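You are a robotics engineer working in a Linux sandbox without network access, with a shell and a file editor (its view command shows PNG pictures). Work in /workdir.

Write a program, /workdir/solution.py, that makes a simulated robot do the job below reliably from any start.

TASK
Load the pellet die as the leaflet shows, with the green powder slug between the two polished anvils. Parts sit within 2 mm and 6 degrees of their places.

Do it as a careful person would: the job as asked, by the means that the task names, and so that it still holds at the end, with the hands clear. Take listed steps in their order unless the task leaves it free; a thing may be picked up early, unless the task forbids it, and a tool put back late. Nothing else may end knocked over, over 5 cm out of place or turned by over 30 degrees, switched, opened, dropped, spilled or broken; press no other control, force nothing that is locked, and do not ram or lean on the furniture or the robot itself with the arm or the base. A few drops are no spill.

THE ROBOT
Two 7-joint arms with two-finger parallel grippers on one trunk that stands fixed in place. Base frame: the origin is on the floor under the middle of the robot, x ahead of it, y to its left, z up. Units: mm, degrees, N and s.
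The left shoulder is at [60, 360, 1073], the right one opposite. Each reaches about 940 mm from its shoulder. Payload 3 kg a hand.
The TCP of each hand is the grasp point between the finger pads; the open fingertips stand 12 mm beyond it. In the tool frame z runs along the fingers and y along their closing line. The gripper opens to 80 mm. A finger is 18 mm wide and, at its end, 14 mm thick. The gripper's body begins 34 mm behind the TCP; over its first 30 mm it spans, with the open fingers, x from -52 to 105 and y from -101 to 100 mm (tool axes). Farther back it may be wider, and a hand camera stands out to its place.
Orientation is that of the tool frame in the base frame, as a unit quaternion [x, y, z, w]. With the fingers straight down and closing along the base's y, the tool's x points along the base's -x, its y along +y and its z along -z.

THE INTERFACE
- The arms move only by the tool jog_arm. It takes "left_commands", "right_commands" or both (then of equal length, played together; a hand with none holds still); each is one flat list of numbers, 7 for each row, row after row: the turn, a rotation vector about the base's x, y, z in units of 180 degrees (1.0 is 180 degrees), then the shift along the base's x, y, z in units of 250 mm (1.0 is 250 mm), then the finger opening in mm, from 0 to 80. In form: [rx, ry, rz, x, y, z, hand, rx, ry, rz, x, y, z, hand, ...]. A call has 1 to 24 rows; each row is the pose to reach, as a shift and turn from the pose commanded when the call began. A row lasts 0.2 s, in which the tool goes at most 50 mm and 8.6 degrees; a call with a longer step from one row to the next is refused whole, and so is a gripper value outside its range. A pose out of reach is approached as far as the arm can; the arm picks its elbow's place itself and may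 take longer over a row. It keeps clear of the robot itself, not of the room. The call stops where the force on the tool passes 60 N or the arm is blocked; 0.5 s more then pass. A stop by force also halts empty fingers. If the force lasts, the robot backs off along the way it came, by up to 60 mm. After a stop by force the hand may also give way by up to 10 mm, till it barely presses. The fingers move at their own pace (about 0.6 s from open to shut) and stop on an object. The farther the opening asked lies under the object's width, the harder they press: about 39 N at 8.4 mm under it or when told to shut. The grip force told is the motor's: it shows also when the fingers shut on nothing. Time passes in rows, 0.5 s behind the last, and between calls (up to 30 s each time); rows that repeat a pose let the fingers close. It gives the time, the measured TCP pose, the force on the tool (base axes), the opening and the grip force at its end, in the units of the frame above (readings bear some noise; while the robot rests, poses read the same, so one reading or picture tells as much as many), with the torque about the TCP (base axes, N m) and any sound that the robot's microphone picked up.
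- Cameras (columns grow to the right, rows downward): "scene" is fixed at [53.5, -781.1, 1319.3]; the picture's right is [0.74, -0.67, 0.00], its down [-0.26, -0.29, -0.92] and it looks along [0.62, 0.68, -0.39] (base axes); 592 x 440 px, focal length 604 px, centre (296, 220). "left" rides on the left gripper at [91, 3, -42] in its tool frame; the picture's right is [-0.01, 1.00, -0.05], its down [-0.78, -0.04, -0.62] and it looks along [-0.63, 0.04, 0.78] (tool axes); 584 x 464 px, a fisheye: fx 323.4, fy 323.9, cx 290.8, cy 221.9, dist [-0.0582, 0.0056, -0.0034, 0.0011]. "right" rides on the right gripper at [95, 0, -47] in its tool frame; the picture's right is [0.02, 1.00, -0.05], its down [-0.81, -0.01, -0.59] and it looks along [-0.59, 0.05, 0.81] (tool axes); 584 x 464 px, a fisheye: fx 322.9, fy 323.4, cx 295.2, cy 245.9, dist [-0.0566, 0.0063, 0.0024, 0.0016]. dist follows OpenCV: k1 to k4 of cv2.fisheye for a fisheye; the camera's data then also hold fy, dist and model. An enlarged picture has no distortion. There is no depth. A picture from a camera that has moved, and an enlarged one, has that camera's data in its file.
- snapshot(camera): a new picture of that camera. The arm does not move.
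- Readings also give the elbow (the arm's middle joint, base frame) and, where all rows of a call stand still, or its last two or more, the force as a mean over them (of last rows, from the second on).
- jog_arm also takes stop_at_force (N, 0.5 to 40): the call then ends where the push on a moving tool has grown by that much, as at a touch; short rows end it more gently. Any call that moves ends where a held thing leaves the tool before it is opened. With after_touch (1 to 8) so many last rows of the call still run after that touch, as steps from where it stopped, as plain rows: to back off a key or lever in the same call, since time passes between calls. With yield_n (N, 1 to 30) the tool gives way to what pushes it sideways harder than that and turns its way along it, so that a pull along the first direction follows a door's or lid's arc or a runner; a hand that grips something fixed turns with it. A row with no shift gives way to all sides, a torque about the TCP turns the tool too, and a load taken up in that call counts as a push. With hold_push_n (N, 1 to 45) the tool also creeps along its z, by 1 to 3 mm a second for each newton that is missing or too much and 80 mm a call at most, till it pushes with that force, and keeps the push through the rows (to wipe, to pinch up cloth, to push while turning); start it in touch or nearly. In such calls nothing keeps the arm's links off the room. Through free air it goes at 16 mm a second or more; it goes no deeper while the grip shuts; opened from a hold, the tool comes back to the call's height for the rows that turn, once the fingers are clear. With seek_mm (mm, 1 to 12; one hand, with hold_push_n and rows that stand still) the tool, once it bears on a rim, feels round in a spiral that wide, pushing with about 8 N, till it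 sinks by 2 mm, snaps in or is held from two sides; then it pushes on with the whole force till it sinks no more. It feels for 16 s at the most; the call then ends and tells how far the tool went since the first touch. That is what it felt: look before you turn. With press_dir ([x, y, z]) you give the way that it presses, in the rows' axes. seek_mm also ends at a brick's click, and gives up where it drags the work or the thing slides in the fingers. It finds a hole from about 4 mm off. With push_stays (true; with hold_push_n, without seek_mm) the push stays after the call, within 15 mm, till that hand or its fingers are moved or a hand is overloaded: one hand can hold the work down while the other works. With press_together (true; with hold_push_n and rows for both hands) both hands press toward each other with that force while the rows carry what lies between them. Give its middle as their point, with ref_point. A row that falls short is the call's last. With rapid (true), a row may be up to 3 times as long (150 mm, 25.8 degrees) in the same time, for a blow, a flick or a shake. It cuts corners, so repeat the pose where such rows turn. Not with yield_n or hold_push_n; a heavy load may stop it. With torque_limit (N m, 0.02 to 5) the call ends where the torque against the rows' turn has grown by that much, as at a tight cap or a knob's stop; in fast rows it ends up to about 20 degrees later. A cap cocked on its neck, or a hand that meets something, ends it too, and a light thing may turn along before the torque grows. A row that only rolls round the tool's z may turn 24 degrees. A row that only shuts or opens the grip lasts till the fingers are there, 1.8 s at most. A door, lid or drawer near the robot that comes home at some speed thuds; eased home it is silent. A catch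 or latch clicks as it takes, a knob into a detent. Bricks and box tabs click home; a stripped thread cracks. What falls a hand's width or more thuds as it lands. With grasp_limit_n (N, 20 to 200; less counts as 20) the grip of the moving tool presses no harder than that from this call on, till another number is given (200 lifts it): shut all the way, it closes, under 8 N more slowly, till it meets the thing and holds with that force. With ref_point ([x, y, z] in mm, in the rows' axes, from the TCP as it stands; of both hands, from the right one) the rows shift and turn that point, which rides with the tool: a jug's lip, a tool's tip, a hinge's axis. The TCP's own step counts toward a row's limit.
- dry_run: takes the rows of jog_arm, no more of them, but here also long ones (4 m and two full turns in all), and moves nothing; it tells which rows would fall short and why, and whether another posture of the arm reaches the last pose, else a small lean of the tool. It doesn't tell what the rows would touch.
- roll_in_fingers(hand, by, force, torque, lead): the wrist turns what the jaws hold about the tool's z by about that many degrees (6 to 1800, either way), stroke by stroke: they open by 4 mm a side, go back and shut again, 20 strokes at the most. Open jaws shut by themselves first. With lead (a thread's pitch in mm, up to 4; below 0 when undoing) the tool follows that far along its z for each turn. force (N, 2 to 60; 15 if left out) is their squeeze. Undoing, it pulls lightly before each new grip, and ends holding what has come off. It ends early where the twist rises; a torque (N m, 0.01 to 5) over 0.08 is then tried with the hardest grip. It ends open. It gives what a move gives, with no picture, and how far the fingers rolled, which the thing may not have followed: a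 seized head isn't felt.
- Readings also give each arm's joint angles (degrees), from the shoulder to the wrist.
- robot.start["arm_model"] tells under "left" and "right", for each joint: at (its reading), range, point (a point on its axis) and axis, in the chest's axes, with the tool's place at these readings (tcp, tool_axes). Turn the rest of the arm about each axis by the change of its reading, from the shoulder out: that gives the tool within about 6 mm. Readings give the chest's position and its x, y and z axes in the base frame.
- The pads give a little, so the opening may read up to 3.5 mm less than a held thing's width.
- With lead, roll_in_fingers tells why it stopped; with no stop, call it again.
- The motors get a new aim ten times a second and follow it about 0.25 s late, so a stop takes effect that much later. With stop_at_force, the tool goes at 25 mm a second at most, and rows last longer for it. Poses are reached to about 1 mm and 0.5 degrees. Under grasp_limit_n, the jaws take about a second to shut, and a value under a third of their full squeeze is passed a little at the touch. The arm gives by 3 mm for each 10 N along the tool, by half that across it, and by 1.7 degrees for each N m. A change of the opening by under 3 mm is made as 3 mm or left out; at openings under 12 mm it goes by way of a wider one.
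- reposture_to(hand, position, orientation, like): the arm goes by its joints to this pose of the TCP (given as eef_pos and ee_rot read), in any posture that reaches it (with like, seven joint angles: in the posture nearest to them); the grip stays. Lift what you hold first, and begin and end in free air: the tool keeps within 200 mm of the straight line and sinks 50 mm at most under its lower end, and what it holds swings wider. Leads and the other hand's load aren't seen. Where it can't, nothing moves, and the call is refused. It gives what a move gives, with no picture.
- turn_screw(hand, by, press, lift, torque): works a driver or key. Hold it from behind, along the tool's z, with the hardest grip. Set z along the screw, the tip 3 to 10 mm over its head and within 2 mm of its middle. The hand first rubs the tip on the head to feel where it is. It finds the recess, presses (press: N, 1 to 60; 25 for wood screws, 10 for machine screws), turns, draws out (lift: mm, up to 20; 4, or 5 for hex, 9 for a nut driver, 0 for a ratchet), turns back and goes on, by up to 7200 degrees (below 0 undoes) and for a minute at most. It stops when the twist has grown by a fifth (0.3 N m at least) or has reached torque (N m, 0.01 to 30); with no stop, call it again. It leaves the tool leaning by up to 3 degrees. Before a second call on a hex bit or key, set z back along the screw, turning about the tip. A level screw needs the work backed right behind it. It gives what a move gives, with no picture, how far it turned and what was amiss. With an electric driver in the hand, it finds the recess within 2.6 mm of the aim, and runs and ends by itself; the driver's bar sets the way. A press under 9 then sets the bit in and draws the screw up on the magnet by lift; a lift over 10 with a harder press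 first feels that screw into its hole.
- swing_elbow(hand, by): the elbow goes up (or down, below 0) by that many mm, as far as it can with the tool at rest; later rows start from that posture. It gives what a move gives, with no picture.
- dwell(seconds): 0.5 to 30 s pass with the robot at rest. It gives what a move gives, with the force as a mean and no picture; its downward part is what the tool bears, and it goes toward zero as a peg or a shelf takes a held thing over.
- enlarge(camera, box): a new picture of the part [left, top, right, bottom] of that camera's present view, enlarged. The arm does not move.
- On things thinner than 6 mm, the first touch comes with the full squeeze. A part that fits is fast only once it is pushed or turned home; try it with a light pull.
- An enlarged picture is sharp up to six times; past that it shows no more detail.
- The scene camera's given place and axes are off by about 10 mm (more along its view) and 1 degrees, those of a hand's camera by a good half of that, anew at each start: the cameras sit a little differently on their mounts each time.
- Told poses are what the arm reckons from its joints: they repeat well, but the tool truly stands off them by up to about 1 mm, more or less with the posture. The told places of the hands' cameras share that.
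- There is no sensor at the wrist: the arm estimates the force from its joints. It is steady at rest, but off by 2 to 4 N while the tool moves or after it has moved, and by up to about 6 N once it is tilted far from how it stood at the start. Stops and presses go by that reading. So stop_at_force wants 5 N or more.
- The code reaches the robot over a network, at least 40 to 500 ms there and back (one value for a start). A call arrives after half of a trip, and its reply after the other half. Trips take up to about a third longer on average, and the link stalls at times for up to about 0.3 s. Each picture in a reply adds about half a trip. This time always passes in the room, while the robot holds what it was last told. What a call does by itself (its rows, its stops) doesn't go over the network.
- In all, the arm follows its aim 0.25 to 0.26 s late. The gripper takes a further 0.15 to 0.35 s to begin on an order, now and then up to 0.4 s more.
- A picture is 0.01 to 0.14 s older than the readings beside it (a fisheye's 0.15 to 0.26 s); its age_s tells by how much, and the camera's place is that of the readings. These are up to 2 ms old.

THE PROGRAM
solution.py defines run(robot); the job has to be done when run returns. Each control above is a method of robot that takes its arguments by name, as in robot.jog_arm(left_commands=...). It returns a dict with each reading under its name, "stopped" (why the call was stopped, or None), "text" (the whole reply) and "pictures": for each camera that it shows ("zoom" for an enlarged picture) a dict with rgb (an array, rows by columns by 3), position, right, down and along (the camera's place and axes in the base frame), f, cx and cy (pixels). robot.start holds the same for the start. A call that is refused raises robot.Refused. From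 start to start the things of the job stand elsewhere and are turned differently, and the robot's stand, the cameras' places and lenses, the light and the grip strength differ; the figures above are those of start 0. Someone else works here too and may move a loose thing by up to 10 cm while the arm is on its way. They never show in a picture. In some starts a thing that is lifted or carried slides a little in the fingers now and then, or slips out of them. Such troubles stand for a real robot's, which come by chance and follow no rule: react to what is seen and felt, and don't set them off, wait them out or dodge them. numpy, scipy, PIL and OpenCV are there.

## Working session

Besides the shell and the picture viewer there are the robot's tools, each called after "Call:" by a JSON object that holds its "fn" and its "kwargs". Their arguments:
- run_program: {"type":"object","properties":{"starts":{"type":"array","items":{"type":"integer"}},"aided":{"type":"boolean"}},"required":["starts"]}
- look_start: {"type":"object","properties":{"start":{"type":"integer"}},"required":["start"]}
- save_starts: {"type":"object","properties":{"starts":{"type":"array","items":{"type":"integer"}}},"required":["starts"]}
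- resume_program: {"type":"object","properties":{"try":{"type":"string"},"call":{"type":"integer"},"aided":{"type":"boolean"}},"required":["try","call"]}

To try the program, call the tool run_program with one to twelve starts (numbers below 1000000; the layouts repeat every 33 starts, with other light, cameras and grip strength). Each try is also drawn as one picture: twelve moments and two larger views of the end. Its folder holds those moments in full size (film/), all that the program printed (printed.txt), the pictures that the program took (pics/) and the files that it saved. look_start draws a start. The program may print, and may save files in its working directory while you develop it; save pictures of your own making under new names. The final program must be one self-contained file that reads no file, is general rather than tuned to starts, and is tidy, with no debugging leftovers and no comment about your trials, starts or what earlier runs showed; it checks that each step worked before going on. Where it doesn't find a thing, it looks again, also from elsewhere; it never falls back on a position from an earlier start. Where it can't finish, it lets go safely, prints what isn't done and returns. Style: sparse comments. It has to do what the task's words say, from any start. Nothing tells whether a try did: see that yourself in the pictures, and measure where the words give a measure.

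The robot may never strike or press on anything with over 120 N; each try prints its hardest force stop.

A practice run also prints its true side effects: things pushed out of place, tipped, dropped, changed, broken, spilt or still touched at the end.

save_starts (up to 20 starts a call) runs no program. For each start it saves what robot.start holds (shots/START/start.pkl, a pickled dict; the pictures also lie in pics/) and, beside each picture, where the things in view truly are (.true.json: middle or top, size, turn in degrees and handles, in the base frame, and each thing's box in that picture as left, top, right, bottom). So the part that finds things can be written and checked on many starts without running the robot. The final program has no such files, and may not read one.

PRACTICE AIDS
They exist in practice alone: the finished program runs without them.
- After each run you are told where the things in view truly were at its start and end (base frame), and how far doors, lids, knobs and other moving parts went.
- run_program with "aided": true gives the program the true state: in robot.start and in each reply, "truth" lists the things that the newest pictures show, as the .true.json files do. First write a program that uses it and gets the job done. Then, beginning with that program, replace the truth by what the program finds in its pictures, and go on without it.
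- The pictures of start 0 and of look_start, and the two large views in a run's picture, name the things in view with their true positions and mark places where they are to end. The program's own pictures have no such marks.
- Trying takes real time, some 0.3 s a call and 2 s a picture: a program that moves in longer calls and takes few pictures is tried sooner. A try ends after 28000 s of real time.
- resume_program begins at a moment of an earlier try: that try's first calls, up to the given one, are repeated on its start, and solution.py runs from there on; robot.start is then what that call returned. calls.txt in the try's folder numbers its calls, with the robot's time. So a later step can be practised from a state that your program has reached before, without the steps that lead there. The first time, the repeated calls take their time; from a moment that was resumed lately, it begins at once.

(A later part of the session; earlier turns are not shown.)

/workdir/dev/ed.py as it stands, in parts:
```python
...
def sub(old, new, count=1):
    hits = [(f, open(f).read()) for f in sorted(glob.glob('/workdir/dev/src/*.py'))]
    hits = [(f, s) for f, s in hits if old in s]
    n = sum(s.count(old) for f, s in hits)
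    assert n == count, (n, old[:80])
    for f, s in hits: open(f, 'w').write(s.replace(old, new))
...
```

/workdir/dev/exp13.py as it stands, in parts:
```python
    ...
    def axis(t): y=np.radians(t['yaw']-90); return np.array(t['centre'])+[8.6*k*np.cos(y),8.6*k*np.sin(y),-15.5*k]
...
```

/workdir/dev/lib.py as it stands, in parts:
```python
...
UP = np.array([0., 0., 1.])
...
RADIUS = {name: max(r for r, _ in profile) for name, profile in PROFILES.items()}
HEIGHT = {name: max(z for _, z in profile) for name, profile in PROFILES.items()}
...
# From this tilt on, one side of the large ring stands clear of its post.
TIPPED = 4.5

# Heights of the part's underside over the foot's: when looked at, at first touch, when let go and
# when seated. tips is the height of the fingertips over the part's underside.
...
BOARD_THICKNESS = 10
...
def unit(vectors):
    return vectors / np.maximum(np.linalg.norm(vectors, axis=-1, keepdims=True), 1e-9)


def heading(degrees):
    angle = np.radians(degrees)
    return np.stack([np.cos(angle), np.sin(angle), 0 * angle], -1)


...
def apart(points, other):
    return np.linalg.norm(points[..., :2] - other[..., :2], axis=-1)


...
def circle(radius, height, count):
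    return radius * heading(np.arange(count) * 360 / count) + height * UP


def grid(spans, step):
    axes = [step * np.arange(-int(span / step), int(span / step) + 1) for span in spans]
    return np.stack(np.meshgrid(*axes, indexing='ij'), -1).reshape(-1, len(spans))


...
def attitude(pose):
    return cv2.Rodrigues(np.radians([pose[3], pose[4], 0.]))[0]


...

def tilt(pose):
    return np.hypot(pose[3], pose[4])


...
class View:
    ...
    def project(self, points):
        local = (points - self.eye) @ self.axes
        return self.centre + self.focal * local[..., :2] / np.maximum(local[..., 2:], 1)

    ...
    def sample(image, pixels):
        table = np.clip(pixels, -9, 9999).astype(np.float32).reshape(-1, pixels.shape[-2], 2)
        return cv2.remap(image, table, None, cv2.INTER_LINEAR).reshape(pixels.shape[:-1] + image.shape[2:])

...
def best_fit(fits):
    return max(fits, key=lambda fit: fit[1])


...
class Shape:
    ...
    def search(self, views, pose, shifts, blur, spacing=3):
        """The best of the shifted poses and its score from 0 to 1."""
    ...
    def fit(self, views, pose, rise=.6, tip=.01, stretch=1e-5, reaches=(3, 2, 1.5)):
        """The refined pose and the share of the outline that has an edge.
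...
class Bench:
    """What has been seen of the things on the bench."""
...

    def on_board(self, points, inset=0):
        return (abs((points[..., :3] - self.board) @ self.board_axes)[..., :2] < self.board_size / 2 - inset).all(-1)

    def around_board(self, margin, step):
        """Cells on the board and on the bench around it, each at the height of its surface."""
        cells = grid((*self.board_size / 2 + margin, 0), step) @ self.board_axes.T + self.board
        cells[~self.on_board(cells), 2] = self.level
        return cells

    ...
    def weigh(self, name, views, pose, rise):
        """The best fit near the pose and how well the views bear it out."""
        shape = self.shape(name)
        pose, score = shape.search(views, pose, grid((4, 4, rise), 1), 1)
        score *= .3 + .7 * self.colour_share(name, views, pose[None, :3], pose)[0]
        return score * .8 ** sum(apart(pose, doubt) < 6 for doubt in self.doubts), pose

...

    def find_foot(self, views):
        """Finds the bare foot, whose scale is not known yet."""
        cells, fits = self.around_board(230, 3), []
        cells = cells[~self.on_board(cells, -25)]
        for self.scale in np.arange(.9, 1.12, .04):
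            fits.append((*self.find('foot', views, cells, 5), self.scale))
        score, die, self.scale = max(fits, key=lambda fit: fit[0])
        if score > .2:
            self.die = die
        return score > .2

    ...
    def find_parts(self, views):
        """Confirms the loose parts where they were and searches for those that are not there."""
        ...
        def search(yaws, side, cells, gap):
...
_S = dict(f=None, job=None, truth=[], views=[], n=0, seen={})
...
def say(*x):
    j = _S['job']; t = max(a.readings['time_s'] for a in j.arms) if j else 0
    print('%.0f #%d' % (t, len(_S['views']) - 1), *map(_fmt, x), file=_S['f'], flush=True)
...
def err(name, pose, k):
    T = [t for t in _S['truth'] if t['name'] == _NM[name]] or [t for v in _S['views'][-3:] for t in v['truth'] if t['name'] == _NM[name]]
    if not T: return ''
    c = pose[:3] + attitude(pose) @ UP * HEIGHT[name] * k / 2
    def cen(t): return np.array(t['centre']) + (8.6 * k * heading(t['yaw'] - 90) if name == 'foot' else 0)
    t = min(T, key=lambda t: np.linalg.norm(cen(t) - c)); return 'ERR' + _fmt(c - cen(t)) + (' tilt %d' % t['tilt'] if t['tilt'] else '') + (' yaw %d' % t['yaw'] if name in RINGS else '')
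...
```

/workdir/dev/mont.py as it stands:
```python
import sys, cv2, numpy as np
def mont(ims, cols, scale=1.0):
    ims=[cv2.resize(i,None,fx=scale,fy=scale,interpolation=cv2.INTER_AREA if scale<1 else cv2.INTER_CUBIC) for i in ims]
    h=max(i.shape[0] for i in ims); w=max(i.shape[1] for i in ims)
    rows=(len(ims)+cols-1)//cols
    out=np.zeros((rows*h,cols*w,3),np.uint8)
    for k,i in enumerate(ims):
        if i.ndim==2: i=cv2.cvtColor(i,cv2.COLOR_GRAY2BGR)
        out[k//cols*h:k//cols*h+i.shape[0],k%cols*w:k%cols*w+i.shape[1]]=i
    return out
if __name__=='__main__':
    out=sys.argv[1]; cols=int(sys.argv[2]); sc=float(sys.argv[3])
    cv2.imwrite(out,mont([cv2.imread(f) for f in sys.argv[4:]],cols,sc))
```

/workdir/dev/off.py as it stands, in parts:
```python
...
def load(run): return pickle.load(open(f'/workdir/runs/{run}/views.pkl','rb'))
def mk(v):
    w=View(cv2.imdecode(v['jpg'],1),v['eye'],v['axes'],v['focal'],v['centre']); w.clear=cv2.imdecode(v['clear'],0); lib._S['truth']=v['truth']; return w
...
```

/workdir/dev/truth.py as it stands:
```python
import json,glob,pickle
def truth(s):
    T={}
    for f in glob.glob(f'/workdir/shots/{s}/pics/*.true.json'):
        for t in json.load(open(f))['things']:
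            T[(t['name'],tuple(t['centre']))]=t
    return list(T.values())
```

```bash
cd /workdir && tail -n +331 dev/src/e_job.py; cat dev/src/shim.py; cat dev/build.py dev/x_drop.py
```

```text
        arm.grip(WALL_OPENING if grip.aside else grip.width - 7, gently=part.name in ('slug', 'large ring'))
        #D say('gripped', arm.width, arm.squeeze, grip.width)
        if arm.squeeze < 6 or not -3.5 < arm.width - grip.width < 3:
            part.misses += 1
            raise Setback(f'the {part.name} is not between the fingers')
        self.take(part, grip, hold)
        arm.move(hold + 18 * RISE, 5, rest=1)
        self.check_load()

    def lift_lightly(self, step, plan):
        """No finger fits into the small ring and a squeeze flattens it, so it is held by a mere touch.

        The jaws move in whole millimetres; the rest is tuned by trying other diameters of the ring.
        """
        arm, part, grip = self.arm, plan.part, plan.grip
        opening = .975 * grip.width
        for attempt in range(40):
            hold = grip.pose(part.pose, plan.pick_yaw + wrapped(attempt * 9.9, 26))
            if self.free([hold], self.bench.obstacles(part)) < 0:
                continue
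            if arm.pose[2] > hold[2] + 15:
                self.descend(hold)
            arm.move(hold, rest=1)
            arm.grip(opening)
            #D say('  touch', attempt, hold[3] - plan.pick_yaw, arm.opening, arm.width, arm.squeeze)
            if .3 < arm.squeeze < 2:
                self.take(part, grip, hold)
                arm.move(hold + 8 * RISE, 1)
                #D say('  in air', arm.width, arm.squeeze)
                if arm.squeeze < 1.4:
                    return self.check_load()
                self.load = None
                arm.move(hold + RISE, 2, stop_at_force=8)
            else:
                opening += -.3 if arm.squeeze < 1 else .3 * (arm.squeeze < 20)
            arm.grip(grip.width + 8)
        raise Setback(f'the {part.name} could not be lifted')

    def rocking(self, grip, part, yaw, side):
        """Hand poses that tilt a ring about the rim of its pedestal, then slide it down that slope.

        The ring bears the grip only while it is pressed down, and slides only as that press eases.
        """
        hold = grip.pose(upright(self.footing(part.name, part.pose)), yaw)
        pivot = part.pose[:3] + side * .38 * grip.width * orientation(hold)[:, 1]
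        rolls, slides = np.arange(13), np.r_[[0] * 8, 1, 2, 5, 8, 12]
        poses = hold + np.outer(rolls, [0, 0, 0, 0, 0, side])
        levers = (hold[:3] - pivot) @ orientation(hold) + np.outer(slides, [0, side, 0])
        poses[:, :3] = pivot + (orientation(poses) @ levers[..., None])[..., 0] + np.outer(slides / 5 - 1.4, UP)
        return poses

    def tip_ring(self, step, part):
        """Tips the large ring on its post, so that one side of its wall stands free."""
        bench = self.bench
        grip = Grip(0, 1.7, 2 * RADIUS[part.name] * bench.scale, 0)
        inward = unit(bench.board - part.pose[:3]) + tilt(part.pose) / 12 * downhill(part.pose)
        inward = unit(inward + (part.origin - part.pose[:3]) / 18)

        def costs(arm, side):
            yaws, cost = self.options(arm, step, grip, part, part.pose)
            ends = np.array([self.rocking(grip, part, yaw, side)[-1] for yaw in yaws])
            cost += 6 * shortfall(arm.clearance(ends, grip.width + 8, bench.obstacles(part)), 10)
            return yaws, cost + shortfall(arm.spare_reach(ends), 25) - 3 * side * heading(yaws - 90) @ inward
        arm, side, yaw = self.choose(part.name, (-1, 1), costs)
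        self.descend(self.approach(step, part, grip, yaw))
        arm.grip(grip.width - 5)
        arm.follow(self.rocking(grip, part, yaw, side))
        #D say('tipped', arm.width, arm.squeeze, arm.readings[arm.side + '_ft_force']); _S['tipped'] = [arm.squeeze, (arm.readings['stopped'] or '')[11:18]]
        arm.grip(grip.width + 8)
        arm.move(arm.pose + 16 * RISE, 5)
        part.pose, part.misses = upright(part.pose[:3] + 8 * side * heading(yaw - 90)), 0
        arm.settle(grip.pose(part.pose, yaw) + 35 * RISE)
        self.inspect(part)

    def aim(self, position, yaw):
        """The hand's pose that brings the load's underside to the position."""
        pose = np.array([0, 0, 0, yaw, self.held_by.lean, 0.])
        pose[:3] = position[:3] - orientation(pose) @ self.offset
        return pose

    def let_go(self):
        self.arm.grip(self.held_by.width + 9)
        self.load = None

    def clings(self, part):
        """Whether a ring that was let go has come along on the inner finger; it is then held again."""
        if self.held_by.aside:
            self.arm.grip(WALL_OPENING, gently=True)
            #D say('CLINGS' if self.arm.squeeze > 6 else 'clings', self.arm.width, self.arm.squeeze)
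            self.load = part if self.arm.squeeze > 6 else None
        return self.load is part

    def set_down(self, spot, yaw):
        """Puts the load down; a ring that clings is levered off by pressing with the hand leaned."""
        arm, part, grip = self.arm, self.load, self.held_by
        for lean in (0, 9, -9, 13, -13):
            rest = grip._replace(lean=grip.lean + lean).pose(upright(spot), yaw)
            if lean and self.free([rest], self.bench.obstacles(part)) < 0:
                continue
            self.travel(self.aim(spot[:3] + 24 * UP, yaw))
            self.check_load()
            rest = rest if grip.aside else self.aim(spot, yaw)
            arm.move(rest, 2, rest=1, stop_at_force=8)
            part.pose, part.misses = upright(spot), 0
            self.let_go()
            if lean:
                arm.move(arm.pose - 14 * RISE, 2, rest=2)
                #D say('touched down', lean, arm.measured() - rest, arm.readings[arm.side + '_ft_force'])
            arm.move(self.aim(spot[:3] + 40 * UP, yaw), 10)
            if not self.clings(part):
                return
        raise Setback(f'the {part.name} sticks to a finger')

    def see_die(self, view, *covers):
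        bench = self.bench
        shape = Shape([*covers, *bench.layers], bench.scale, len(covers))
        die, share = shape.locate(view, bench.die, 7)
        #D say('die', die[:3], 'share', share, 'moved', die[:3] - bench.die[:3], err('foot', die, bench.scale)); mark(view, shape, die)
        if share > .4:
            bench.die = die
        return share > .4

    def insert(self, step, plan):
        arm, bench, k, yaw = self.arm, self.bench, self.bench.scale, plan.place_yaw

        def over_die(height):
            return self.aim(bench.die[:3] + height * k * UP, yaw)
        for _ in range(5):
            self.travel(over_die(step.hover))
            before = bench.die
            top = step.hover + HEIGHT[step.name]
            view = arm.zoom(bench.die[:3] + (.4 * (step.entry - 15) + .6 * step.hover) * k * UP, (top - step.entry) / 2 + 34)
            self.check_load(view)
            if not self.see_die(view):
                views = [arm.top_view(), self.look_at(self.beside_die(), 190)]
                if not bench.find_die(views):
                    raise Setback('the die was not found')
            if apart(bench.die, before) > 4:
                yaws, cost = self.options(arm, step, plan.grip, self.load, None)
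                if not np.isfinite(cost).any():
                    raise Setback('the die has been moved out of reach')
                yaw = yaws[(cost + abs(yaws - yaw) / 100).argmin()]
                continue
            arm.settle(over_die(step.entry + (8 if step.name in RINGS else 4)))
            goal = over_die(step.release)
            why = arm.move(goal, 2.5 if step.name == 'small ring' else 1.5, rest=1, stop_at_force=10)
            #D say('lowered', why, arm.measured() - goal, arm.readings[arm.side + '_ft_force'], arm.width, arm.squeeze)
            if arm.measured()[2] - goal[2] > 1.5 and step.name not in RINGS:
                arm.follow([arm.pose] * 2, hold_push_n=8, seek_mm=2, press_dir=[0, 0, -1])
                #D say('SEEK', arm.measured() - goal, arm.readings[arm.side + '_ft_force']); print(arm.readings['text'][-700:], file=_S['f'])
            if arm.measured()[2] - goal[2] < 2 or step.name in RINGS:
                self.let_go()
                arm.move(np.r_[arm.pose[:2], over_die(step.hover)[2], goal[3:]], 8, rest=1)
                if self.clings(plan.part):
                    raise Setback(f'the {step.name} sticks to a finger')
                return bench.parts.remove(plan.part)
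            arm.move(over_die(step.hover), 5)
        raise Setback(f'the {step.name} would not go in')

    def stroke_down(self, step, ring):
        """Frees the small ring where it has jammed on the plunger, with a finger on its high side."""
        die, k = self.bench.die, self.bench.scale

        def costs(arm, grip):
            yaws, cost = self.options(arm, step, grip, None, None)
            return yaws, cost + 6 * (heading(yaws) @ downhill(ring)) ** 2 + (grip.lean / 10) ** 2
        grips = [Grip(lean, HEIGHT[step.name] * k, 2 * RADIUS['plunger'] * k + 3.5, 0) for lean in LEANS]
        arm, grip, yaw = self.choose(step.name, grips, costs)
        arm.opening = round(grip.width)
        top, bottom = (grip.pose(die, yaw) + height * k * RISE for height in (step.hover, step.seat + 4))
        self.travel(top)
        why = arm.move(bottom, 2.5, stop_at_force=12)
        #D say('STROKE', why, arm.measured() - bottom)
        arm.move(top, 8, opening=45)

    def seated(self, step, view):
        bench, k, layer = self.bench, self.bench.scale, (step.name, step.seat)
        if not self.see_die(view, layer):
            return False
        shape = Shape([*bench.layers, layer], k, len(bench.layers))
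        pose, share = shape.locate(view, bench.die, 1, .3)
        colour = bench.colour_share(step.name, [view], bench.die[None, :3] + step.seat * k * UP)[0]
        #D say('seated', step.name, 'share', share, 'colour', colour, pose - bench.die, err(step.name, pose + np.r_[step.seat * k * UP, 0, 0], k)); mark(view, shape, pose)
        in_place = share > (.45 if step.name == 'slug' else .6) and np.linalg.norm((pose - bench.die)[:3]) < 1.6
        return in_place and (colour > .2 or step.name in RINGS)

    def confirm(self, step, turns=(None, 0, 50, -50)):
        """Whether the part is seen in its seat, from where the hand is or else from other sides."""
        bench, k = self.bench, self.bench.scale
        top = max(step.seat + HEIGHT[step.name], step.entry)
        for turn in turns:
            if turn is not None:
                self.stand_over(bench.die, top + 80, turn, plumb=step.name == 'slug')
            elif step.name == 'slug':
                continue
            middle = bench.die[:3] + (step.seat + top) / 2 * k * UP
            view = self.arm.zoom(middle, 56)
            if self.seated(step, view):
                return True
            if step.name in RINGS:
                ring, share = bench.find_on_shaft(step, view)
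                #D say('ASKEW', ring - bench.die, share, err(step.name, ring, k))
                if share > .5 and step.name == 'small ring':
                    self.stroke_down(step, ring)
                elif share > .5:
                    bench.parts.append(Part(step.name, ring))
                    break
        return False

    def recover(self):
        """Puts back what is in the hand and gets the open hand clear."""
        arm = self.arm
        if self.load:
            try:
                self.set_down(self.load.pose, self.source[3])
            except Setback:
                if self.load:
                    arm.move(np.r_[arm.pose[:2], self.bench.level + 14, arm.pose[3:]], 3, stop_at_force=8)
                    self.let_go()
        if arm.squeeze > 2:
            arm.grip(arm.width + 10)
        if arm.pose[2] < self.bench.level + 100:
            arm.move(arm.pose + 40 * RISE, 10)

    def advance(self, step, turn):
        """Moves the step's part to the die or a stage toward it, and tells whether it is in its seat."""
        if self.bench.die is None:
            self.explore(turn)
        if not self.survey(step.name, turn):
            if self.confirm(step, (turn, turn + 50)):
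                return True
            raise Setback(f'the {step.name} or the die was not found')
        for part in self.bench.parts:
            if part.name == 'large ring' and self.bench.on_post(part.pose) and (tilt(part.pose) < TIPPED or part.misses > 1):
                self.tip_ring(step, part)
                if tilt(part.pose) < TIPPED:
                    return False
        plan = self.plan(step)
        self.use(plan.arm)
        self.pick(step, plan)
        if plan.spot is not None:
            self.set_down(plan.spot, plan.place_yaw)
            return False
        self.insert(step, plan)
        return self.confirm(step)

    def complete(self, step):
        for turn in (0, 0, 0, 25, -25, 0, 45, -45) * 3:
            try:
                if self.advance(step, turn):
                    self.bench.layers.append((step.name, step.seat))
                    return True
            except (Setback, self.robot.Refused) as trouble:
                print(f'Trying again: {trouble}.')
                #D say('SETBACK', trouble)
                self.recover()
        return False

    def run(self):
        left = [step.name for step in itertools.dropwhile(self.complete, STEPS)]
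        print(f'Not put in: {", ".join(left)}.' if left else 'The die is loaded.')
        try:
            self.travel(self.arm.rest)
        except Setback as trouble:
            print(f'The hand may not be clear: {trouble}.')


def run(robot):
    #D return debug_run(robot)
    Job(robot).run()


import pickle as _pk, time as _tm, traceback as _tb
np.set_printoptions(precision=1, suppress=True, linewidth=200)
_S = dict(f=None, job=None, truth=[], views=[], n=0, seen={})
_NM = {'foot': 'die foot', 'barrel': 'die barrel', 'anvil': 'polished anvil', 'slug': 'green powder slug', 'plunger': 'long plunger', 'large ring': 'large seal ring', 'small ring': 'small seal ring'}
def _fmt(x):
    if isinstance(x, (float, np.floating)): return '%.3f' % x if abs(x) < 2 else '%.2f' % x if abs(x) < 100 else '%.1f' % x
    if isinstance(x, (list, tuple)): return '[' + ' '.join(map(_fmt, x)) + ']'
    if isinstance(x, np.ndarray): return '[' + ' '.join('%.1f' % v for v in x.ravel()) + ']'
    return str(x)[:70]
def say(*x):
    j = _S['job']; t = max(a.readings['time_s'] for a in j.arms) if j else 0
    print('%.0f #%d' % (t, len(_S['views']) - 1), *map(_fmt, x), file=_S['f'], flush=True)
def record(arm, view):
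    _S['truth'] = arm.readings.get('truth', [])
    for t in _S['truth']: _S['seen'][t['name']] = t
    view.rec = dict(jpg=cv2.imencode('.png', view.rgb)[1], clear=cv2.imencode('.png', view.clear)[1], eye=view.eye, axes=view.axes, focal=view.focal, centre=view.centre, truth=_S['truth'], pose=arm.measured(), side=arm.side, marks=[], n=len(_S['job'].bench.layers), k=_S['job'].bench.scale, fits=[])
    _S['views'].append(view.rec)
def mark(view, shape, pose):
    if hasattr(view, 'rec'):
        p = shape.outline(view, pose, 2)[0]; view.rec['marks'].append(view.project(p @ attitude(pose).T + pose[:3])); view.rec['fits'].append((shape.layers, shape.first, pose))
def err(name, pose, k):
    T = [t for t in _S['truth'] if t['name'] == _NM[name]] or [t for v in _S['views'][-3:] for t in v['truth'] if t['name'] == _NM[name]]
    if not T: return ''
    c = pose[:3] + attitude(pose) @ UP * HEIGHT[name] * k / 2
    def cen(t): return np.array(t['centre']) + (8.6 * k * heading(t['yaw'] - 90) if name == 'foot' else 0)
    t = min(T, key=lambda t: np.linalg.norm(cen(t) - c)); return 'ERR' + _fmt(c - cen(t)) + (' tilt %d' % t['tilt'] if t['tilt'] else '') + (' yaw %d' % t['yaw'] if name in RINGS else '')
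def _t(n): t = _S['seen'].get(n); return t and [t['centre'], t['yaw'], t['size'][:2], t['tilt']]
def board_truth(): return _t('die parts board')
def leaflet_truth(): return _t('die leaflet')
def k_truth(): t = _S['seen'].get('die foot'); return t and t['size'][0] / 80
def debug_run(robot):
    _S['f'] = open('out.txt', 'w')
    try:
        _S['job'] = Job(robot); (globals().get('experiment') or Job.run)(_S['job'])
    except Exception:
        _tb.print_exc(file=_S['f']); _S['f'].flush(); print(_tb.format_exc()[-400:])
    finally:
        say('cpu', _tm.process_time()); _pk.dump(_S['views'], open('views.pkl', 'wb'))
import sys,re,glob
src=''.join(open(f).read() for f in sorted(glob.glob('/workdir/dev/src/?_*.py')))
dbg=re.sub(r'(?m)^(\s*)#D ',r'\1',src)+open('/workdir/dev/src/shim.py').read()
open('/workdir/dev/lib.py','w').write(dbg)
if sys.argv[1:2]==['final']: out=re.sub(r'(?m)^ *#D .*\n','',src)
else: out=dbg+''.join(open(f).read() for f in sys.argv[1:])
compile(out,'solution.py','exec'); open('/workdir/solution.py','w').write(out); print(out.count('\n'),'lines')
def experiment(job):
    rng = np.random.default_rng(int(abs(job.arms[0].pose[0]) * 10))
    job.explore(0); job.survey('large ring', 0)
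    b = job.bench; k = b.scale
    for step in (STEPS[5], STEPS[1], STEPS[3], STEPS[4], STEPS[2]):
        try:
            plan = job.plan(step); job.use(plan.arm); job.pick(step, plan); arm = job.arm
            goal = job.aim(b.die[:3] + step.hover * k * UP, plan.place_yaw) if plan.spot is None else job.aim(plan.spot[:3] + 24 * UP, plan.place_yaw)
            P = path(job.route(arm.pose, goal), 30)[:24]; n = rng.integers(0, max(1, len(P) - 2))
            turns = Rotation.from_matrix(orientation(P) @ orientation(arm.pose).T).as_rotvec() / np.pi
            op = np.where(np.arange(len(P)) >= n, round(plan.grip.width + 8), arm.opening)
            r = job.robot.jog_arm(**{arm.side + '_commands': np.c_[turns, (P[:, :3] - arm.pose[:3]) / 250, op].ravel().tolist()})
            arm.readings.update(r); arm.pose = P[-1]; arm.pose = arm.measured(); arm.opening = int(op[-1]); job.load = None; b.parts.remove(plan.part)
            arm.move(arm.pose + 60 * RISE)
            job.look_at(job.beside_die())
            say('X', step.name, n, len(P), [(np.array(t['centre']) - b.die[:3], t['tilt'], bool(b.on_board(np.array(t['centre'])))) for t in arm.readings['truth'] if t['name'] == _NM[step.name]])
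        except Setback as e:
            say('X setback', e); job.recover()
    job.arm.opening = 80
    job.look_over_board(); job.look_at(job.beside_die())
    _pk.dump({key: v for key, v in b.__dict__.items() if key != 'parts'}, open('bench.pkl', 'wb'))
```

```bash
cd /workdir && cat dev/off.py dev/plan_t.py dev/ed.py dev/sum.py dev/see.py; ls runs | grep -E '^05[0-2]'; grep -h " X " runs/052*/out.txt | cut -c1-160 | grep -vE "\] 0 (True|False)\]\]$"
```

```text
import sys,pickle,time; sys.path.insert(0,'/workdir/dev')
from lib import *
import lib
from mont import mont
def load(run): return pickle.load(open(f'/workdir/runs/{run}/views.pkl','rb'))
def mk(v):
    w=View(cv2.imdecode(v['jpg'],1),v['eye'],v['axes'],v['focal'],v['centre']); w.clear=cv2.imdecode(v['clear'],0); lib._S['truth']=v['truth']; return w
def draw(w,pts,label=''):
    im=w.rgb[...,::-1].copy()
    for m,col in zip(pts,[(0,255,255),(0,255,0),(255,0,255)]*9):
        for q in m:
            if abs(q).max()<5000: cv2.circle(im,tuple(np.round(q*16).astype(int)),14,col,-1,cv2.LINE_AA,4)
    im=cv2.resize(im,(584,584),interpolation=cv2.INTER_AREA); cv2.putText(im,label,(4,30),0,1.1,(0,255,255),2); return im
def outl(w,shape,pose): return w.project(shape.outline(w,pose,2)[0]@attitude(pose).T+pose[:3])
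def save(ims,cols,sc): cv2.imwrite('/workdir/dev/m1.png',mont(ims,cols,sc))
from off import *
from truth import truth
import io
lib._S['f']=io.StringIO()
class R: pass
def mkjob(s):
    r=R(); r.start=pickle.load(open(f'/workdir/shots/{s}/start.pkl','rb')); j=Job(r); j.arm=j.arms[0]; b=j.bench; T=truth(s); N={v:k for k,v in lib._NM.items()}
    g=lambda n:[t for t in T if t['name']==n]
    if not g('die parts board') or not g('die leaflet') or sum(t['name'] in N for t in T)<8: return None
    f=g('die foot')[0]; k=b.scale=f['size'][0]/80; b.level=f['centre'][2]-15.5*k
    b.die=upright(np.r_[f['centre'][:2],b.level]+8.6*k*heading(f['yaw']-90)); t=g('die parts board')[0]
    b.board=np.r_[t['centre'][:2],b.level+10]; b.board_axes=np.stack([heading(t['yaw']),heading(t['yaw']+90),UP],1); b.board_size=np.array(t['size'][:2])
    for t in T:
        n=N.get(t['name'])
        if n and n!='foot':
            p=upright(np.array(t['centre'],float))
            if n in RINGS: b.posts[n]=(p[:3]-b.board)@b.board_axes*[1,1,0]
            p[2]=b.surface(p); b.parts.append(Part(n,p))
    t=g('die leaflet')[0]; axes=np.stack([heading(t['yaw']+90),heading(t['yaw']),UP]); corner=np.r_[t['centre'][:2],b.level]-np.array([96.5,210,0])@axes
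    pts=easel()@axes+corner; b.leaflet=np.c_[pts,np.full(len(pts),7.)]
    return j
if __name__=='__main__':
  for s in map(int,sys.argv[1:]) if sys.argv[1:] else range(33):
    j=mkjob(s)
    if not j: continue
    b=j.bench; o=''; t=time.time()
    for st in STEPS:
        for i in range(3):
            if st.name=='large ring' and i==0:
                p=[p for p in b.parts if p.name==st.name][0]; d=unit((b.board-p.pose[:3])*[1,1,0]); p.pose=np.r_[p.pose[:3]+14*d,-20*d[1],20*d[0]]
            try: p=j.plan(st)
            except Setback: o+=' %s/INF'%st.name[:2]; b.parts.remove([p for p in b.parts if p.name==st.name][0]); break
            j.arm=p.arm; o+=' %s/%s%d/%.0f%s'%(st.name[:2],p.arm.side[0],p.grip.lean,p.cost,'>' if p.spot is not None else '')
            if p.spot is None: b.parts.remove(p.part); break
            p.part.pose=p.spot
        b.layers.append((st.name,st.seat))
    print(s,o,'%.0fs'%(time.time()-t),flush=True)
import glob
def sub(old, new, count=1):
    hits = [(f, open(f).read()) for f in sorted(glob.glob('/workdir/dev/src/*.py'))]
    hits = [(f, s) for f, s in hits if old in s]
    n = sum(s.count(old) for f, s in hits)
    assert n == count, (n, old[:80])
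    for f, s in hits: open(f, 'w').write(s.replace(old, new))
def between(start, end, new):
    """replace from start (inclusive) up to end (exclusive)"""
    hits = [(f, open(f).read()) for f in sorted(glob.glob('/workdir/dev/src/*.py'))]
    hits = [(f, s) for f, s in hits if start in s]
    assert len(hits) == 1 and hits[0][1].count(start) == 1, (len(hits), start)
    f, s = hits[0]; i = s.index(start); j = s.index(end, i + 1)
    open(f, 'w').write(s[:i] + new + s[j:])
import sys,glob,re,numpy as np
for d in sorted(glob.glob('/workdir/runs/*_start*')):
    n=int(d.split('/')[-1][:3])
    if not int(sys.argv[1])<=n<=int(sys.argv[2] if len(sys.argv)>2 else 999): continue
    try: L=open(d+'/out.txt').read().splitlines()
    except OSError: L=[]
    pr=open(d+'/printed.txt').read().strip().splitlines()
    print('==',d.split('/')[-1],L[-1] if L else '', '|', pr[-1][:70] if pr else '')
    o=''
    for l in L:
        w=l.split()
        if len(w)<3: continue
        if w[2]=='PLAN':
            m=re.search(r'PLAN (.*?) ([\d.inf]+) (l|r).* lean (\S+) .* (\S+)$',l); o+=' %s/%s%s/%.0f%s'%(m[1][:2],m[3],m[4],float(m[2]),'' if m[5]=='None' else '>')
        elif w[2]=='touch': o+='.' if float(w[-1])<15 else ':'
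        elif w[2]=='in': o+='^'
        elif w[2]=='TIP': o+=' T'
        elif w[2]=='unwind': o+=' U'
        elif w[2].isupper() and w[2] not in('STOP',): o+=' [%s %s %s]'%(w[1],w[2][:5],' '.join(w[3:])[:45])
        elif w[2]=='STOP' and 'held thing' not in l: o+=' [%s STOP %s]'%(w[1],l.split('): ')[-1][:30])
        elif w[2]=='route':
            g=float(l.split('gap ')[1].split()[0])
            if g<2: o+=' [%s gap %.1f]'%(w[1],g)
        elif w[2] in('inspect','load','die','seated','foot'):
            m=re.search(r'ERR\[(.*?)\]',l); sh=re.search(r'share (\S+)',l); e=np.array(m[1].split(),float) if m else np.zeros(3)
            if (abs(e).max()>1.9 or (sh and float(sh[1])<.55)) and not (w[2]=='load' and 'ring' in l and (float(sh[1])<.35 or 'False' in l) and e[2]>4): o+=' {%s %s %s %s}'%(w[1],w[2],sh[1][:4] if sh else '',m[1] if m else '')
        elif w[0]=='Traceback': o+=' CRASH '+L[-2]
    print('  ',o[:700])
import sys,pickle,cv2,numpy as np; sys.path.insert(0,'/workdir/dev')
from mont import mont
# see.py cols scale run:idx,idx ...
ims=[]
for a in sys.argv[3:]:
    r,sel=a.split(':'); L=pickle.load(open(f'/workdir/runs/{r}/views.pkl','rb'))
    idx=[i for i,v in enumerate(L) if v['marks']] if sel=='m' else [j for s in sel.split(',') for j in (range(int(s.split('-')[0]),int(s.split('-')[1])+1) if '-' in s else [int(s)])]
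    for i in idx:
        v=L[i]; im=cv2.imdecode(v['jpg'],1)[...,::-1].copy(); c=cv2.imdecode(v['clear'],0); cv2.drawContours(im,cv2.findContours(c,cv2.RETR_LIST,cv2.CHAIN_APPROX_SIMPLE)[0],-1,(255,128,0),1)
        for m,col in zip(v['marks'],[(0,255,255),(0,255,0),(255,0,255)]*9):
            for q in m:
                if abs(q).max()<5000: cv2.circle(im,tuple(np.round(q*16).astype(int)),14,col,-1,cv2.LINE_AA,4)
        im=cv2.resize(im,(584,584),interpolation=cv2.INTER_AREA) if float(sys.argv[2])<=1 else im
        cv2.putText(im,f"{r[-2:]}:{i}",(4,30),0,1.1,(0,255,255),2); ims.append(im)
cv2.imwrite('/workdir/dev/m1.png',mont(ims,int(sys.argv[1]),min(1,float(sys.argv[2])))); print(len(ims))
050_start15
050_start30
051_start0
051_start15
051_start30
051_start7
051_start8
052_start34
052_start35
052_start36
052_start37
052_start42
052_start43
90 #14 X plunger 3 13 [[[47.0 73.1 11.0] 90 False]]
95 #15 X setback the anvil is not where it was seen
76 #14 X plunger 1 9 [[[51.3 42.8 10.3] 90 False]]
114 #20 X setback the anvil is out of reach
59 #14 X plunger 5 10 [[[55.5 101.8 20.5] 89 True]]
77 #17 X anvil 4 7 [[[-8.5 199.8 18.5] 0 True] [[27.5 81.8 10.5] 90 False]]
114 #23 X anvil 2 11 [[[-3.5 117.8 18.5] 0 True] [[27.5 81.8 10.5] 90 False]]
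70 #14 X plunger 1 9 [[[109.4 66.2 15.3] 105 False]]
```

```bash
cd /workdir && for f in $(grep -l "slipped out" runs/0[34]*/out.txt); do grep -B4 -h "slipped out" $f | grep -v "small ring" | grep -E "STOP|slipped|route" | cut -c1-170 | sed "s|^|$(basename $(dirname $f)) |" | grep -B2 slipped; done | head -50
```

```text
033_start14 183 #25 STOP stopped in row 3 (right hand): the held thing left the tool; the comma [776.8 104.8 878.1 375.5 18.1 -0.0] aim [777.3 105.1 886.3 375.6 18.0 0.0] [-0.700 0.1
033_start14 183 #26 SETBACK the large ring slipped out of the fingers
034_start23 393 #57 route [743.2 50.3 888.8 182.7 -8.0 0.0] [772.7 -120.1 958.7 178.3 -8.0 0.0] gap 14.27 7 [759.9 -46.2 958.7] 912.8 958.7 0 [18.4 56.8 21.9 62.6 -26.1 57.6 40.3]
034_start23 396 #57 STOP stopped in row 8 (right hand): the held thing left the tool; the comma [763.5 -63.9 959.2 178.3 -8.1 -0.2] aim [772.7 -120.1 958.7 178.3 -8.0 0.0] [1.000 -0.
034_start23 396 #58 SETBACK the slug slipped out of the fingers
042_start40     raise Setback(f'the {name} slipped out of the fingers')
042_start40 <run_path>.Setback: the large ring slipped out of the fingers
047_start40     raise Setback(f'the {name} slipped out of the fingers')
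047_start40 <run_path>.Setback: the large ring slipped out of the fingers
048_start31 387 #56 route [830.6 140.5 926.6 176.4 -8.0 0.0] [748.3 6.7 999.8 173.1 -8.0 0.0] gap 13.79 7 [787.6 70.6 999.8] 926.6 999.8 0 [16.0 52.7 0.3 61.1 -2.3 58.4 13.7]
048_start31 389 #56 STOP stopped in row 5 (left hand): the held thing left the tool; the comman [788.1 70.3 954.5 173.1 -7.9 0.2] aim [748.3 6.7 999.8 173.1 -8.0 0.0] [1.100 -1.400 0
048_start31 389 #57 SETBACK the plunger slipped out of the fingers
048_start73 209 #35 route [752.3 347.6 918.2 204.8 0.0 0.0] [811.8 213.9 914.9 211.1 0.0 0.0] gap 7.54 7 [781.3 282.4 914.9] 918.2 918.2 0 [2.5 34.3 -1.8 92.2 1.4 53.4 24.9]
048_start73 211 #35 STOP stopped in row 5 (left hand): the held thing left the tool; the comman [795.5 249.6 917.9 210.9 0.0 0.1] aim [811.8 213.9 914.9 211.1 0.0 0.0] [0.000 0.600 -
048_start73 211 #36 SETBACK the large ring slipped out of the fingers
049_start20 327 #51 route [754.8 20.4 901.8 140.8 -8.0 0.0] [760.4 -169.2 973.4 127.3 -8.0 0.0] gap 12.94 6.18 [758.2 -94.3 973.4] 955.5 973.4 0 [37.3 57.5 -12.9 56.0 3.7 64.8 68.1]
049_start20 330 #51 STOP stopped in row 7 (right hand): the held thing left the tool; the comma [758.0 -94.6 965.4 127.6 -7.7 0.6] aim [760.4 -169.2 973.4 127.3 -8.0 0.0] [0.400 0.00
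049_start20 330 #52 SETBACK the anvil slipped out of the fingers
```

```bash
cd /workdir/dev && cp -r src src_bak_053 && cat > e1.py <<'EOF'
from ed import *
sub('''def tilt(pose):
''', '''def pointing(position, axis):
    turn = unit(np.cross(UP, axis)) * np.degrees(np.arctan2(np.hypot(*axis[:2]), axis[2]))
    return np.r_[position[:3], turn[:2]]


def tilt(pose):
''')
sub('''TIPPED = 4.5
''', '''TIPPED = 4.5
FALLEN = 60
''')
sub('''    def on_board(self, points, inset=0):
''', '''    def middle(self, name, pose):
        return pose[:3] + attitude(pose) @ UP * HEIGHT[name] * self.scale / 2

    def on_board(self, points, inset=0):
''')
sub('''    def find_foot(self, views):
''', '''    def find_fallen(self, name, views):
        """The best fit of a part that lies on its side, searched for patch by patch."""
        shape, k, fits = self.shape(name), self.scale, []
        patches = self.around_board(200, 54)
        patches[:, 2] = self.level + BOARD_THICKNESS * (.5 * self.on_board(patches, 25) + .5 * self.on_board(patches, -25))
        for middle in patches + RADIUS[name] * k * UP:
            sight = [view.sample(view.clear, view.project(middle + circle(45, 0, 12))).mean() - apart(view.eye, middle) / 900
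                     for view in views]
            poses = [pointing(middle - HEIGHT[name] * k / 2 * axis, axis) for axis in heading(np.arange(0, 180, 10))]
            view = views[np.argmax(sight)]
            fits.append((*best_fit(shape.search([view], pose, grid((28, 28, 0), 2), 2) for pose in poses), view))
        found = []
        for pose, _, view in sorted(fits, key=lambda fit: -fit[1])[:10]:
            ray = self.middle(name, pose) - view.eye
            pose, _ = shape.search(views, pose, (grid((2, 2, 0), 1)[:, None] + grid((12,), 1.5) * ray / ray[2]).reshape(-1, 3), 1.5)
            found.append(self.weigh(name, views, shape.fit(views, pose, 3, 8)[0], 0))
        #D say('fallen', name, np.sort([f[0] for f in found])[::-1][:5] * 100, np.argmax([f[0] for f in found]), max(found, key=lambda fit: fit[0])[1], err(name, max(found, key=lambda fit: fit[0])[1], self.scale))
        return max(found, key=lambda fit: fit[0])

    def find_foot(self, views):
''')
EOF
python3 e1.py && python3 build.py && cat > fall_t.py <<'EOF'
from off import *
lib._S['f']=sys.stdout
for s in map(int,sys.argv[1:]):
    run=f'052_start{s}'; L=load(run); b=Bench(); b.__dict__.update(pickle.load(open(f'/workdir/runs/{run}/bench.pkl','rb')))
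    lib._S['views']=L
    views=[mk(v) for v in L[-3:]]
    print('==',s,[(t['name'][-7:],t['tilt']) for t in L[-1]['truth'] if t['tilt']>30])
    for name in ('plunger','anvil','slug','barrel'):
        t=time.time(); b.find_fallen(name,views); n=len(b.parts); t=time.time()-t
    print('%.1fs'%t)
    b.find_parts(views)
EOF
(python3 fall_t.py 34 35 36 > f1.txt 2>&1 & python3 fall_t.py 37 42 43 > f2.txt 2>&1; wait); cat f1.txt f2.txt | cut -c1-140 | sed 's/^0 #[0-9]* //'
```

```text
1525 lines
Traceback (most recent call last):
  File "/workdir/dev/fall_t.py", line 7, in <module>
    print('==',s,[(t['name'][-7:],t['tilt']) for t in L[-1]['truth'] if t['tilt']>30])
                                                                        ~^^^^^^^^
KeyError: 'tilt'
Traceback (most recent call last):
  File "/workdir/dev/fall_t.py", line 7, in <module>
    print('==',s,[(t['name'][-7:],t['tilt']) for t in L[-1]['truth'] if t['tilt']>30])
                                                                        ~^^^^^^^^
KeyError: 'tilt'
```

```bash
cd /workdir/dev && sed -i "s/if t\['tilt'\]>30/if t.get('tilt',0)>30/" fall_t.py && (python3 fall_t.py 34 35 36 > f1.txt 2>&1 & python3 fall_t.py 37 42 43 > f2.txt 2>&1; wait); cat f1.txt f2.txt | cut -c1-140 | sed 's/^0 #[0-9]* //' | grep -v "ring \["
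```

```text
== 34 [('d anvil', 90)]
fallen plunger [62.8 49.6 44.1 43.9 42.1] 4 [591.5 -341.6 856.7 -88.7 4.8] ERR[-136.1 -178.0 -24.8]
fallen anvil [48.7 47.2 45.2 44.5 41.6] 2 [999.4 127.5 852.7 -87.0 -1.2] ERR[248.3 214.0 -23.8] tilt 90
fallen slug [14.1 13.4 13.3 12.9 12.9] 6 [946.7 48.6 878.7 -83.5 -11.6] ERR[264.8 138.9 6.4]
fallen barrel [42.7 42.1 38.2 32.4 31.0] 1 [910.8 -12.4 889.9 -89.8 -1.1] ERR[151.5 -157.8 -2.1]
38.3s
find slug [70.0 66.4 62.2 61.0] ERR[-0.3 0.8 -0.4]
find barrel [58.5 57.8 16.5 15.9] ERR[-2.5 -0.0 0.8]
find plunger [24.6 24.2 17.8 16.9] ERR[47.2 276.0 7.9]
find plunger [58.5 20.1 18.6 16.5] ERR[-0.5 0.2 -0.1]
find anvil [49.6 39.1 36.7 19.5] ERR[-0.7 0.5 -1.2]
find anvil [39.1 36.7 19.5 18.4] ERR[1.5 0.6 -2.2] tilt 90
== 35 [('plunger', 90)]
fallen plunger [45.8 43.3 41.9 41.3 41.2] 4 [1025.3 -140.9 840.5 -15.4 -97.3] ERR[243.6 3.8 -18.1] tilt 90
fallen anvil [58.1 52.2 44.2 43.8 39.9] 3 [527.9 -281.8 850.8 -25.1 -88.3] ERR[-231.6 -200.7 -11.4]
fallen slug [19.0 14.6 14.3 13.9 13.9] 1 [529.1 -274.3 854.1 -23.8 -88.3] ERR[-176.5 -132.8 2.9]
fallen barrel [41.9 39.2 31.6 30.2 30.1] 0 [564.2 152.1 863.4 6.2 88.8] ERR[-147.6 130.5 -14.2]
39.4s
find slug [12.4 10.9 10.8 9.9] ERR[17.9 114.2 10.9]
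find slug [69.1 68.3 13.1 12.2] ERR[-1.2 -0.4 -1.1]
find barrel [61.6 15.8 15.5 13.0] ERR[-1.6 0.3 -1.7]
find plunger [14.7 13.9 12.2 11.3] ERR[38.1 57.9 25.3] tilt 90
find plunger [54.0 32.2 29.8 25.7] ERR[-185.6 -139.9 12.3] tilt 90
find anvil [42.3 41.0 19.1 17.0] ERR[-2.0 -0.5 -0.2]
find anvil [41.0 19.1 17.0 15.7] ERR[-1.1 -0.5 -2.2]
== 36 [('plunger', 90)]
fallen plunger [57.7 51.1 49.5 48.2 47.4] 0 [782.8 -258.1 877.2 -91.3 -7.2] ERR[2.7 -3.5 -5.5] tilt 90
fallen anvil [42.4 38.4 36.0 35.7 33.9] 5 [972.7 134.6 873.3 -78.2 -18.8] ERR[249.7 254.8 6.8]
fallen slug [16.4 14.8 13.8 13.1 10.7] 0 [990.3 -49.4 870.9 -79.7 -5.4] ERR[204.8 64.9 6.0]
fallen barrel [46.0 41.8 40.4 36.6 28.4] 1 [994.6 -43.6 882.5 -90.4 -17.2] ERR[234.8 129.6 -3.4]
37.1s
find slug [55.1 55.0 52.5 23.6] ERR[-1.0 0.1 -0.0]
find barrel [59.0 57.9 57.4 48.5] ERR[-0.6 -0.3 -0.8]
find plunger [16.7 13.7 13.4 13.1] ERR[-70.0 118.5 2.3] tilt 90
find plunger [33.1 30.7 28.6 21.8] ERR[-83.6 -96.3 -7.7] tilt 90
find anvil [43.2 42.6 40.4 20.3] ERR[-2.0 1.3 2.1]
find anvil [40.4 20.3 15.8 15.7] ERR[-2.4 0.3 0.1]
== 37 [('plunger', 90)]
fallen plunger [55.5 53.1 46.8 44.9 44.8] 2 [682.1 -177.7 859.5 -46.9 75.2] ERR[0.1 -0.1 -2.0] tilt 90
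fallen anvil [40.4 39.6 39.4 39.1 32.4] 2 [740.0 -344.4 873.8 -79.4 46.9] ERR[81.8 -184.9 13.5]
fallen slug [16.3 15.0 12.2 12.0 11.9] 2 [538.7 -309.3 849.2 -4.2 -89.6] ERR[-212.0 -243.0 -18.8]
fallen barrel [52.6 36.9 29.1 21.0 20.6] 4 [924.0 -70.7 872.7 -88.4 8.4] ERR[260.1 64.9 -11.8]
38.5s
find slug [69.4 68.2 50.5 36.5] ERR[0.3 -0.1 -0.7]
find barrel [57.8 50.2 49.4 48.5] ERR[0.2 -0.6 -0.6]
find plunger [28.1 13.2 12.6 10.8] ERR[-60.3 14.3 15.3] tilt 90
find plunger [28.5 26.7 25.5 24.3] ERR[-60.5 14.3 15.3] tilt 90
find anvil [42.3 41.1 18.4 16.3] ERR[-1.3 -0.5 -0.8]
find anvil [18.4 16.3 15.4 14.8] ERR[16.7 6.7 1.2]
find anvil [40.9 37.3 36.7 31.6] ERR[-0.6 -0.4 -0.8]
== 42 [('d anvil', 90), ('plunger', 89)]
fallen plunger [54.8 46.6 42.6 42.4 35.9] 9 [844.2 -175.3 859.9 -88.0 7.0] ERR[163.2 -83.6 -11.3] tilt 89
fallen anvil [49.4 45.9 43.5 42.0 34.4] 4 [598.9 91.4 862.7 -14.9 -93.3] ERR[-32.3 142.7 -8.0]
fallen slug [15.6 15.0 13.9 13.3 13.3] 0 [658.7 -86.6 868.6 -12.6 -99.6] ERR[-11.3 -24.8 -0.5]
fallen barrel [53.6 52.8 49.1 31.7 26.2] 0 [918.8 -12.8 883.8 -86.7 2.3] ERR[202.5 -143.0 -1.8]
38.0s
find slug [68.7 64.9 57.3 53.4] ERR[-1.7 -0.9 -1.3]
find barrel [60.7 58.3 47.6 13.8] ERR[-1.9 -1.0 -0.8]
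find plunger [22.0 17.3 15.5 13.8] ERR[57.5 194.3 13.3] tilt 89
find plunger [35.5 34.3 23.2 20.1] ERR[-66.7 -209.9 4.3] tilt 89
find anvil [42.9 30.0 26.8 25.4] ERR[-2.7 1.2 1.7]
find anvil [30.7 30.0 26.8 25.4] ERR[24.9 36.3 9.7] tilt 90
== 43 [('plunger', 104)]
fallen plunger [51.1 50.2 43.2 42.5 30.5] 9 [921.4 19.8 857.8 -88.0 -12.4] ERR[70.8 -43.5 -11.7] tilt 104
fallen anvil [61.2 49.9 44.5 44.5 43.5] 7 [631.7 -97.9 863.1 -17.7 86.5] ERR[-122.2 -203.3 -9.7]
fallen slug [20.0 14.5 13.3 12.0 11.9] 2 [1021.9 233.0 849.9 -81.3 -14.1] ERR[283.8 143.1 -20.3]
fallen barrel [51.8 48.7 44.3 31.6 27.6] 0 [957.2 224.0 891.0 -84.4 -17.9] ERR[203.1 83.3 2.6]
36.5s
find slug [67.7 61.9 39.2 37.6] ERR[-0.0 0.4 -0.0]
find barrel [58.5 58.3 56.7 12.7] ERR[-0.7 0.3 -0.4]
find plunger [16.4 16.3 15.5 15.5] ERR[-11.7 14.0 12.7] tilt 104
find plunger [34.8 27.7 18.6 16.4] ERR[-155.6 -183.8 10.7] tilt 104
find anvil [50.2 41.5 26.0 23.6] ERR[-0.4 0.2 -2.0]
find anvil [41.5 26.0 23.6 23.5] ERR[-0.7 0.5 0.0]
```

```bash
cd /workdir/dev && python3 - <<'EOF'
from off import *
ims=[]
for s in (35,42,43):
    L=load(f'052_start{s}')
    for v in L[-3:]:
        w=mk(v); T=[t for t in L[-1]['truth'] if t.get('tilt',0)>30]
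        im=w.rgb[...,::-1].copy(); c=w.project(np.array(T[-1]['centre'],float)).astype(int); c=np.clip(c,200,700)
        for t in T: cv2.circle(im,tuple(w.project(np.array(t['centre'],float)).astype(int)),40,(0,255,255),1)
        ims.append(im[c[1]-200:c[1]+200,c[0]-200:c[0]+200])
cv2.imwrite('m1.png',np.vstack([np.hstack(ims[i:i+3]) for i in (0,3,6)]))
EOF
```

```text
(no output)
```

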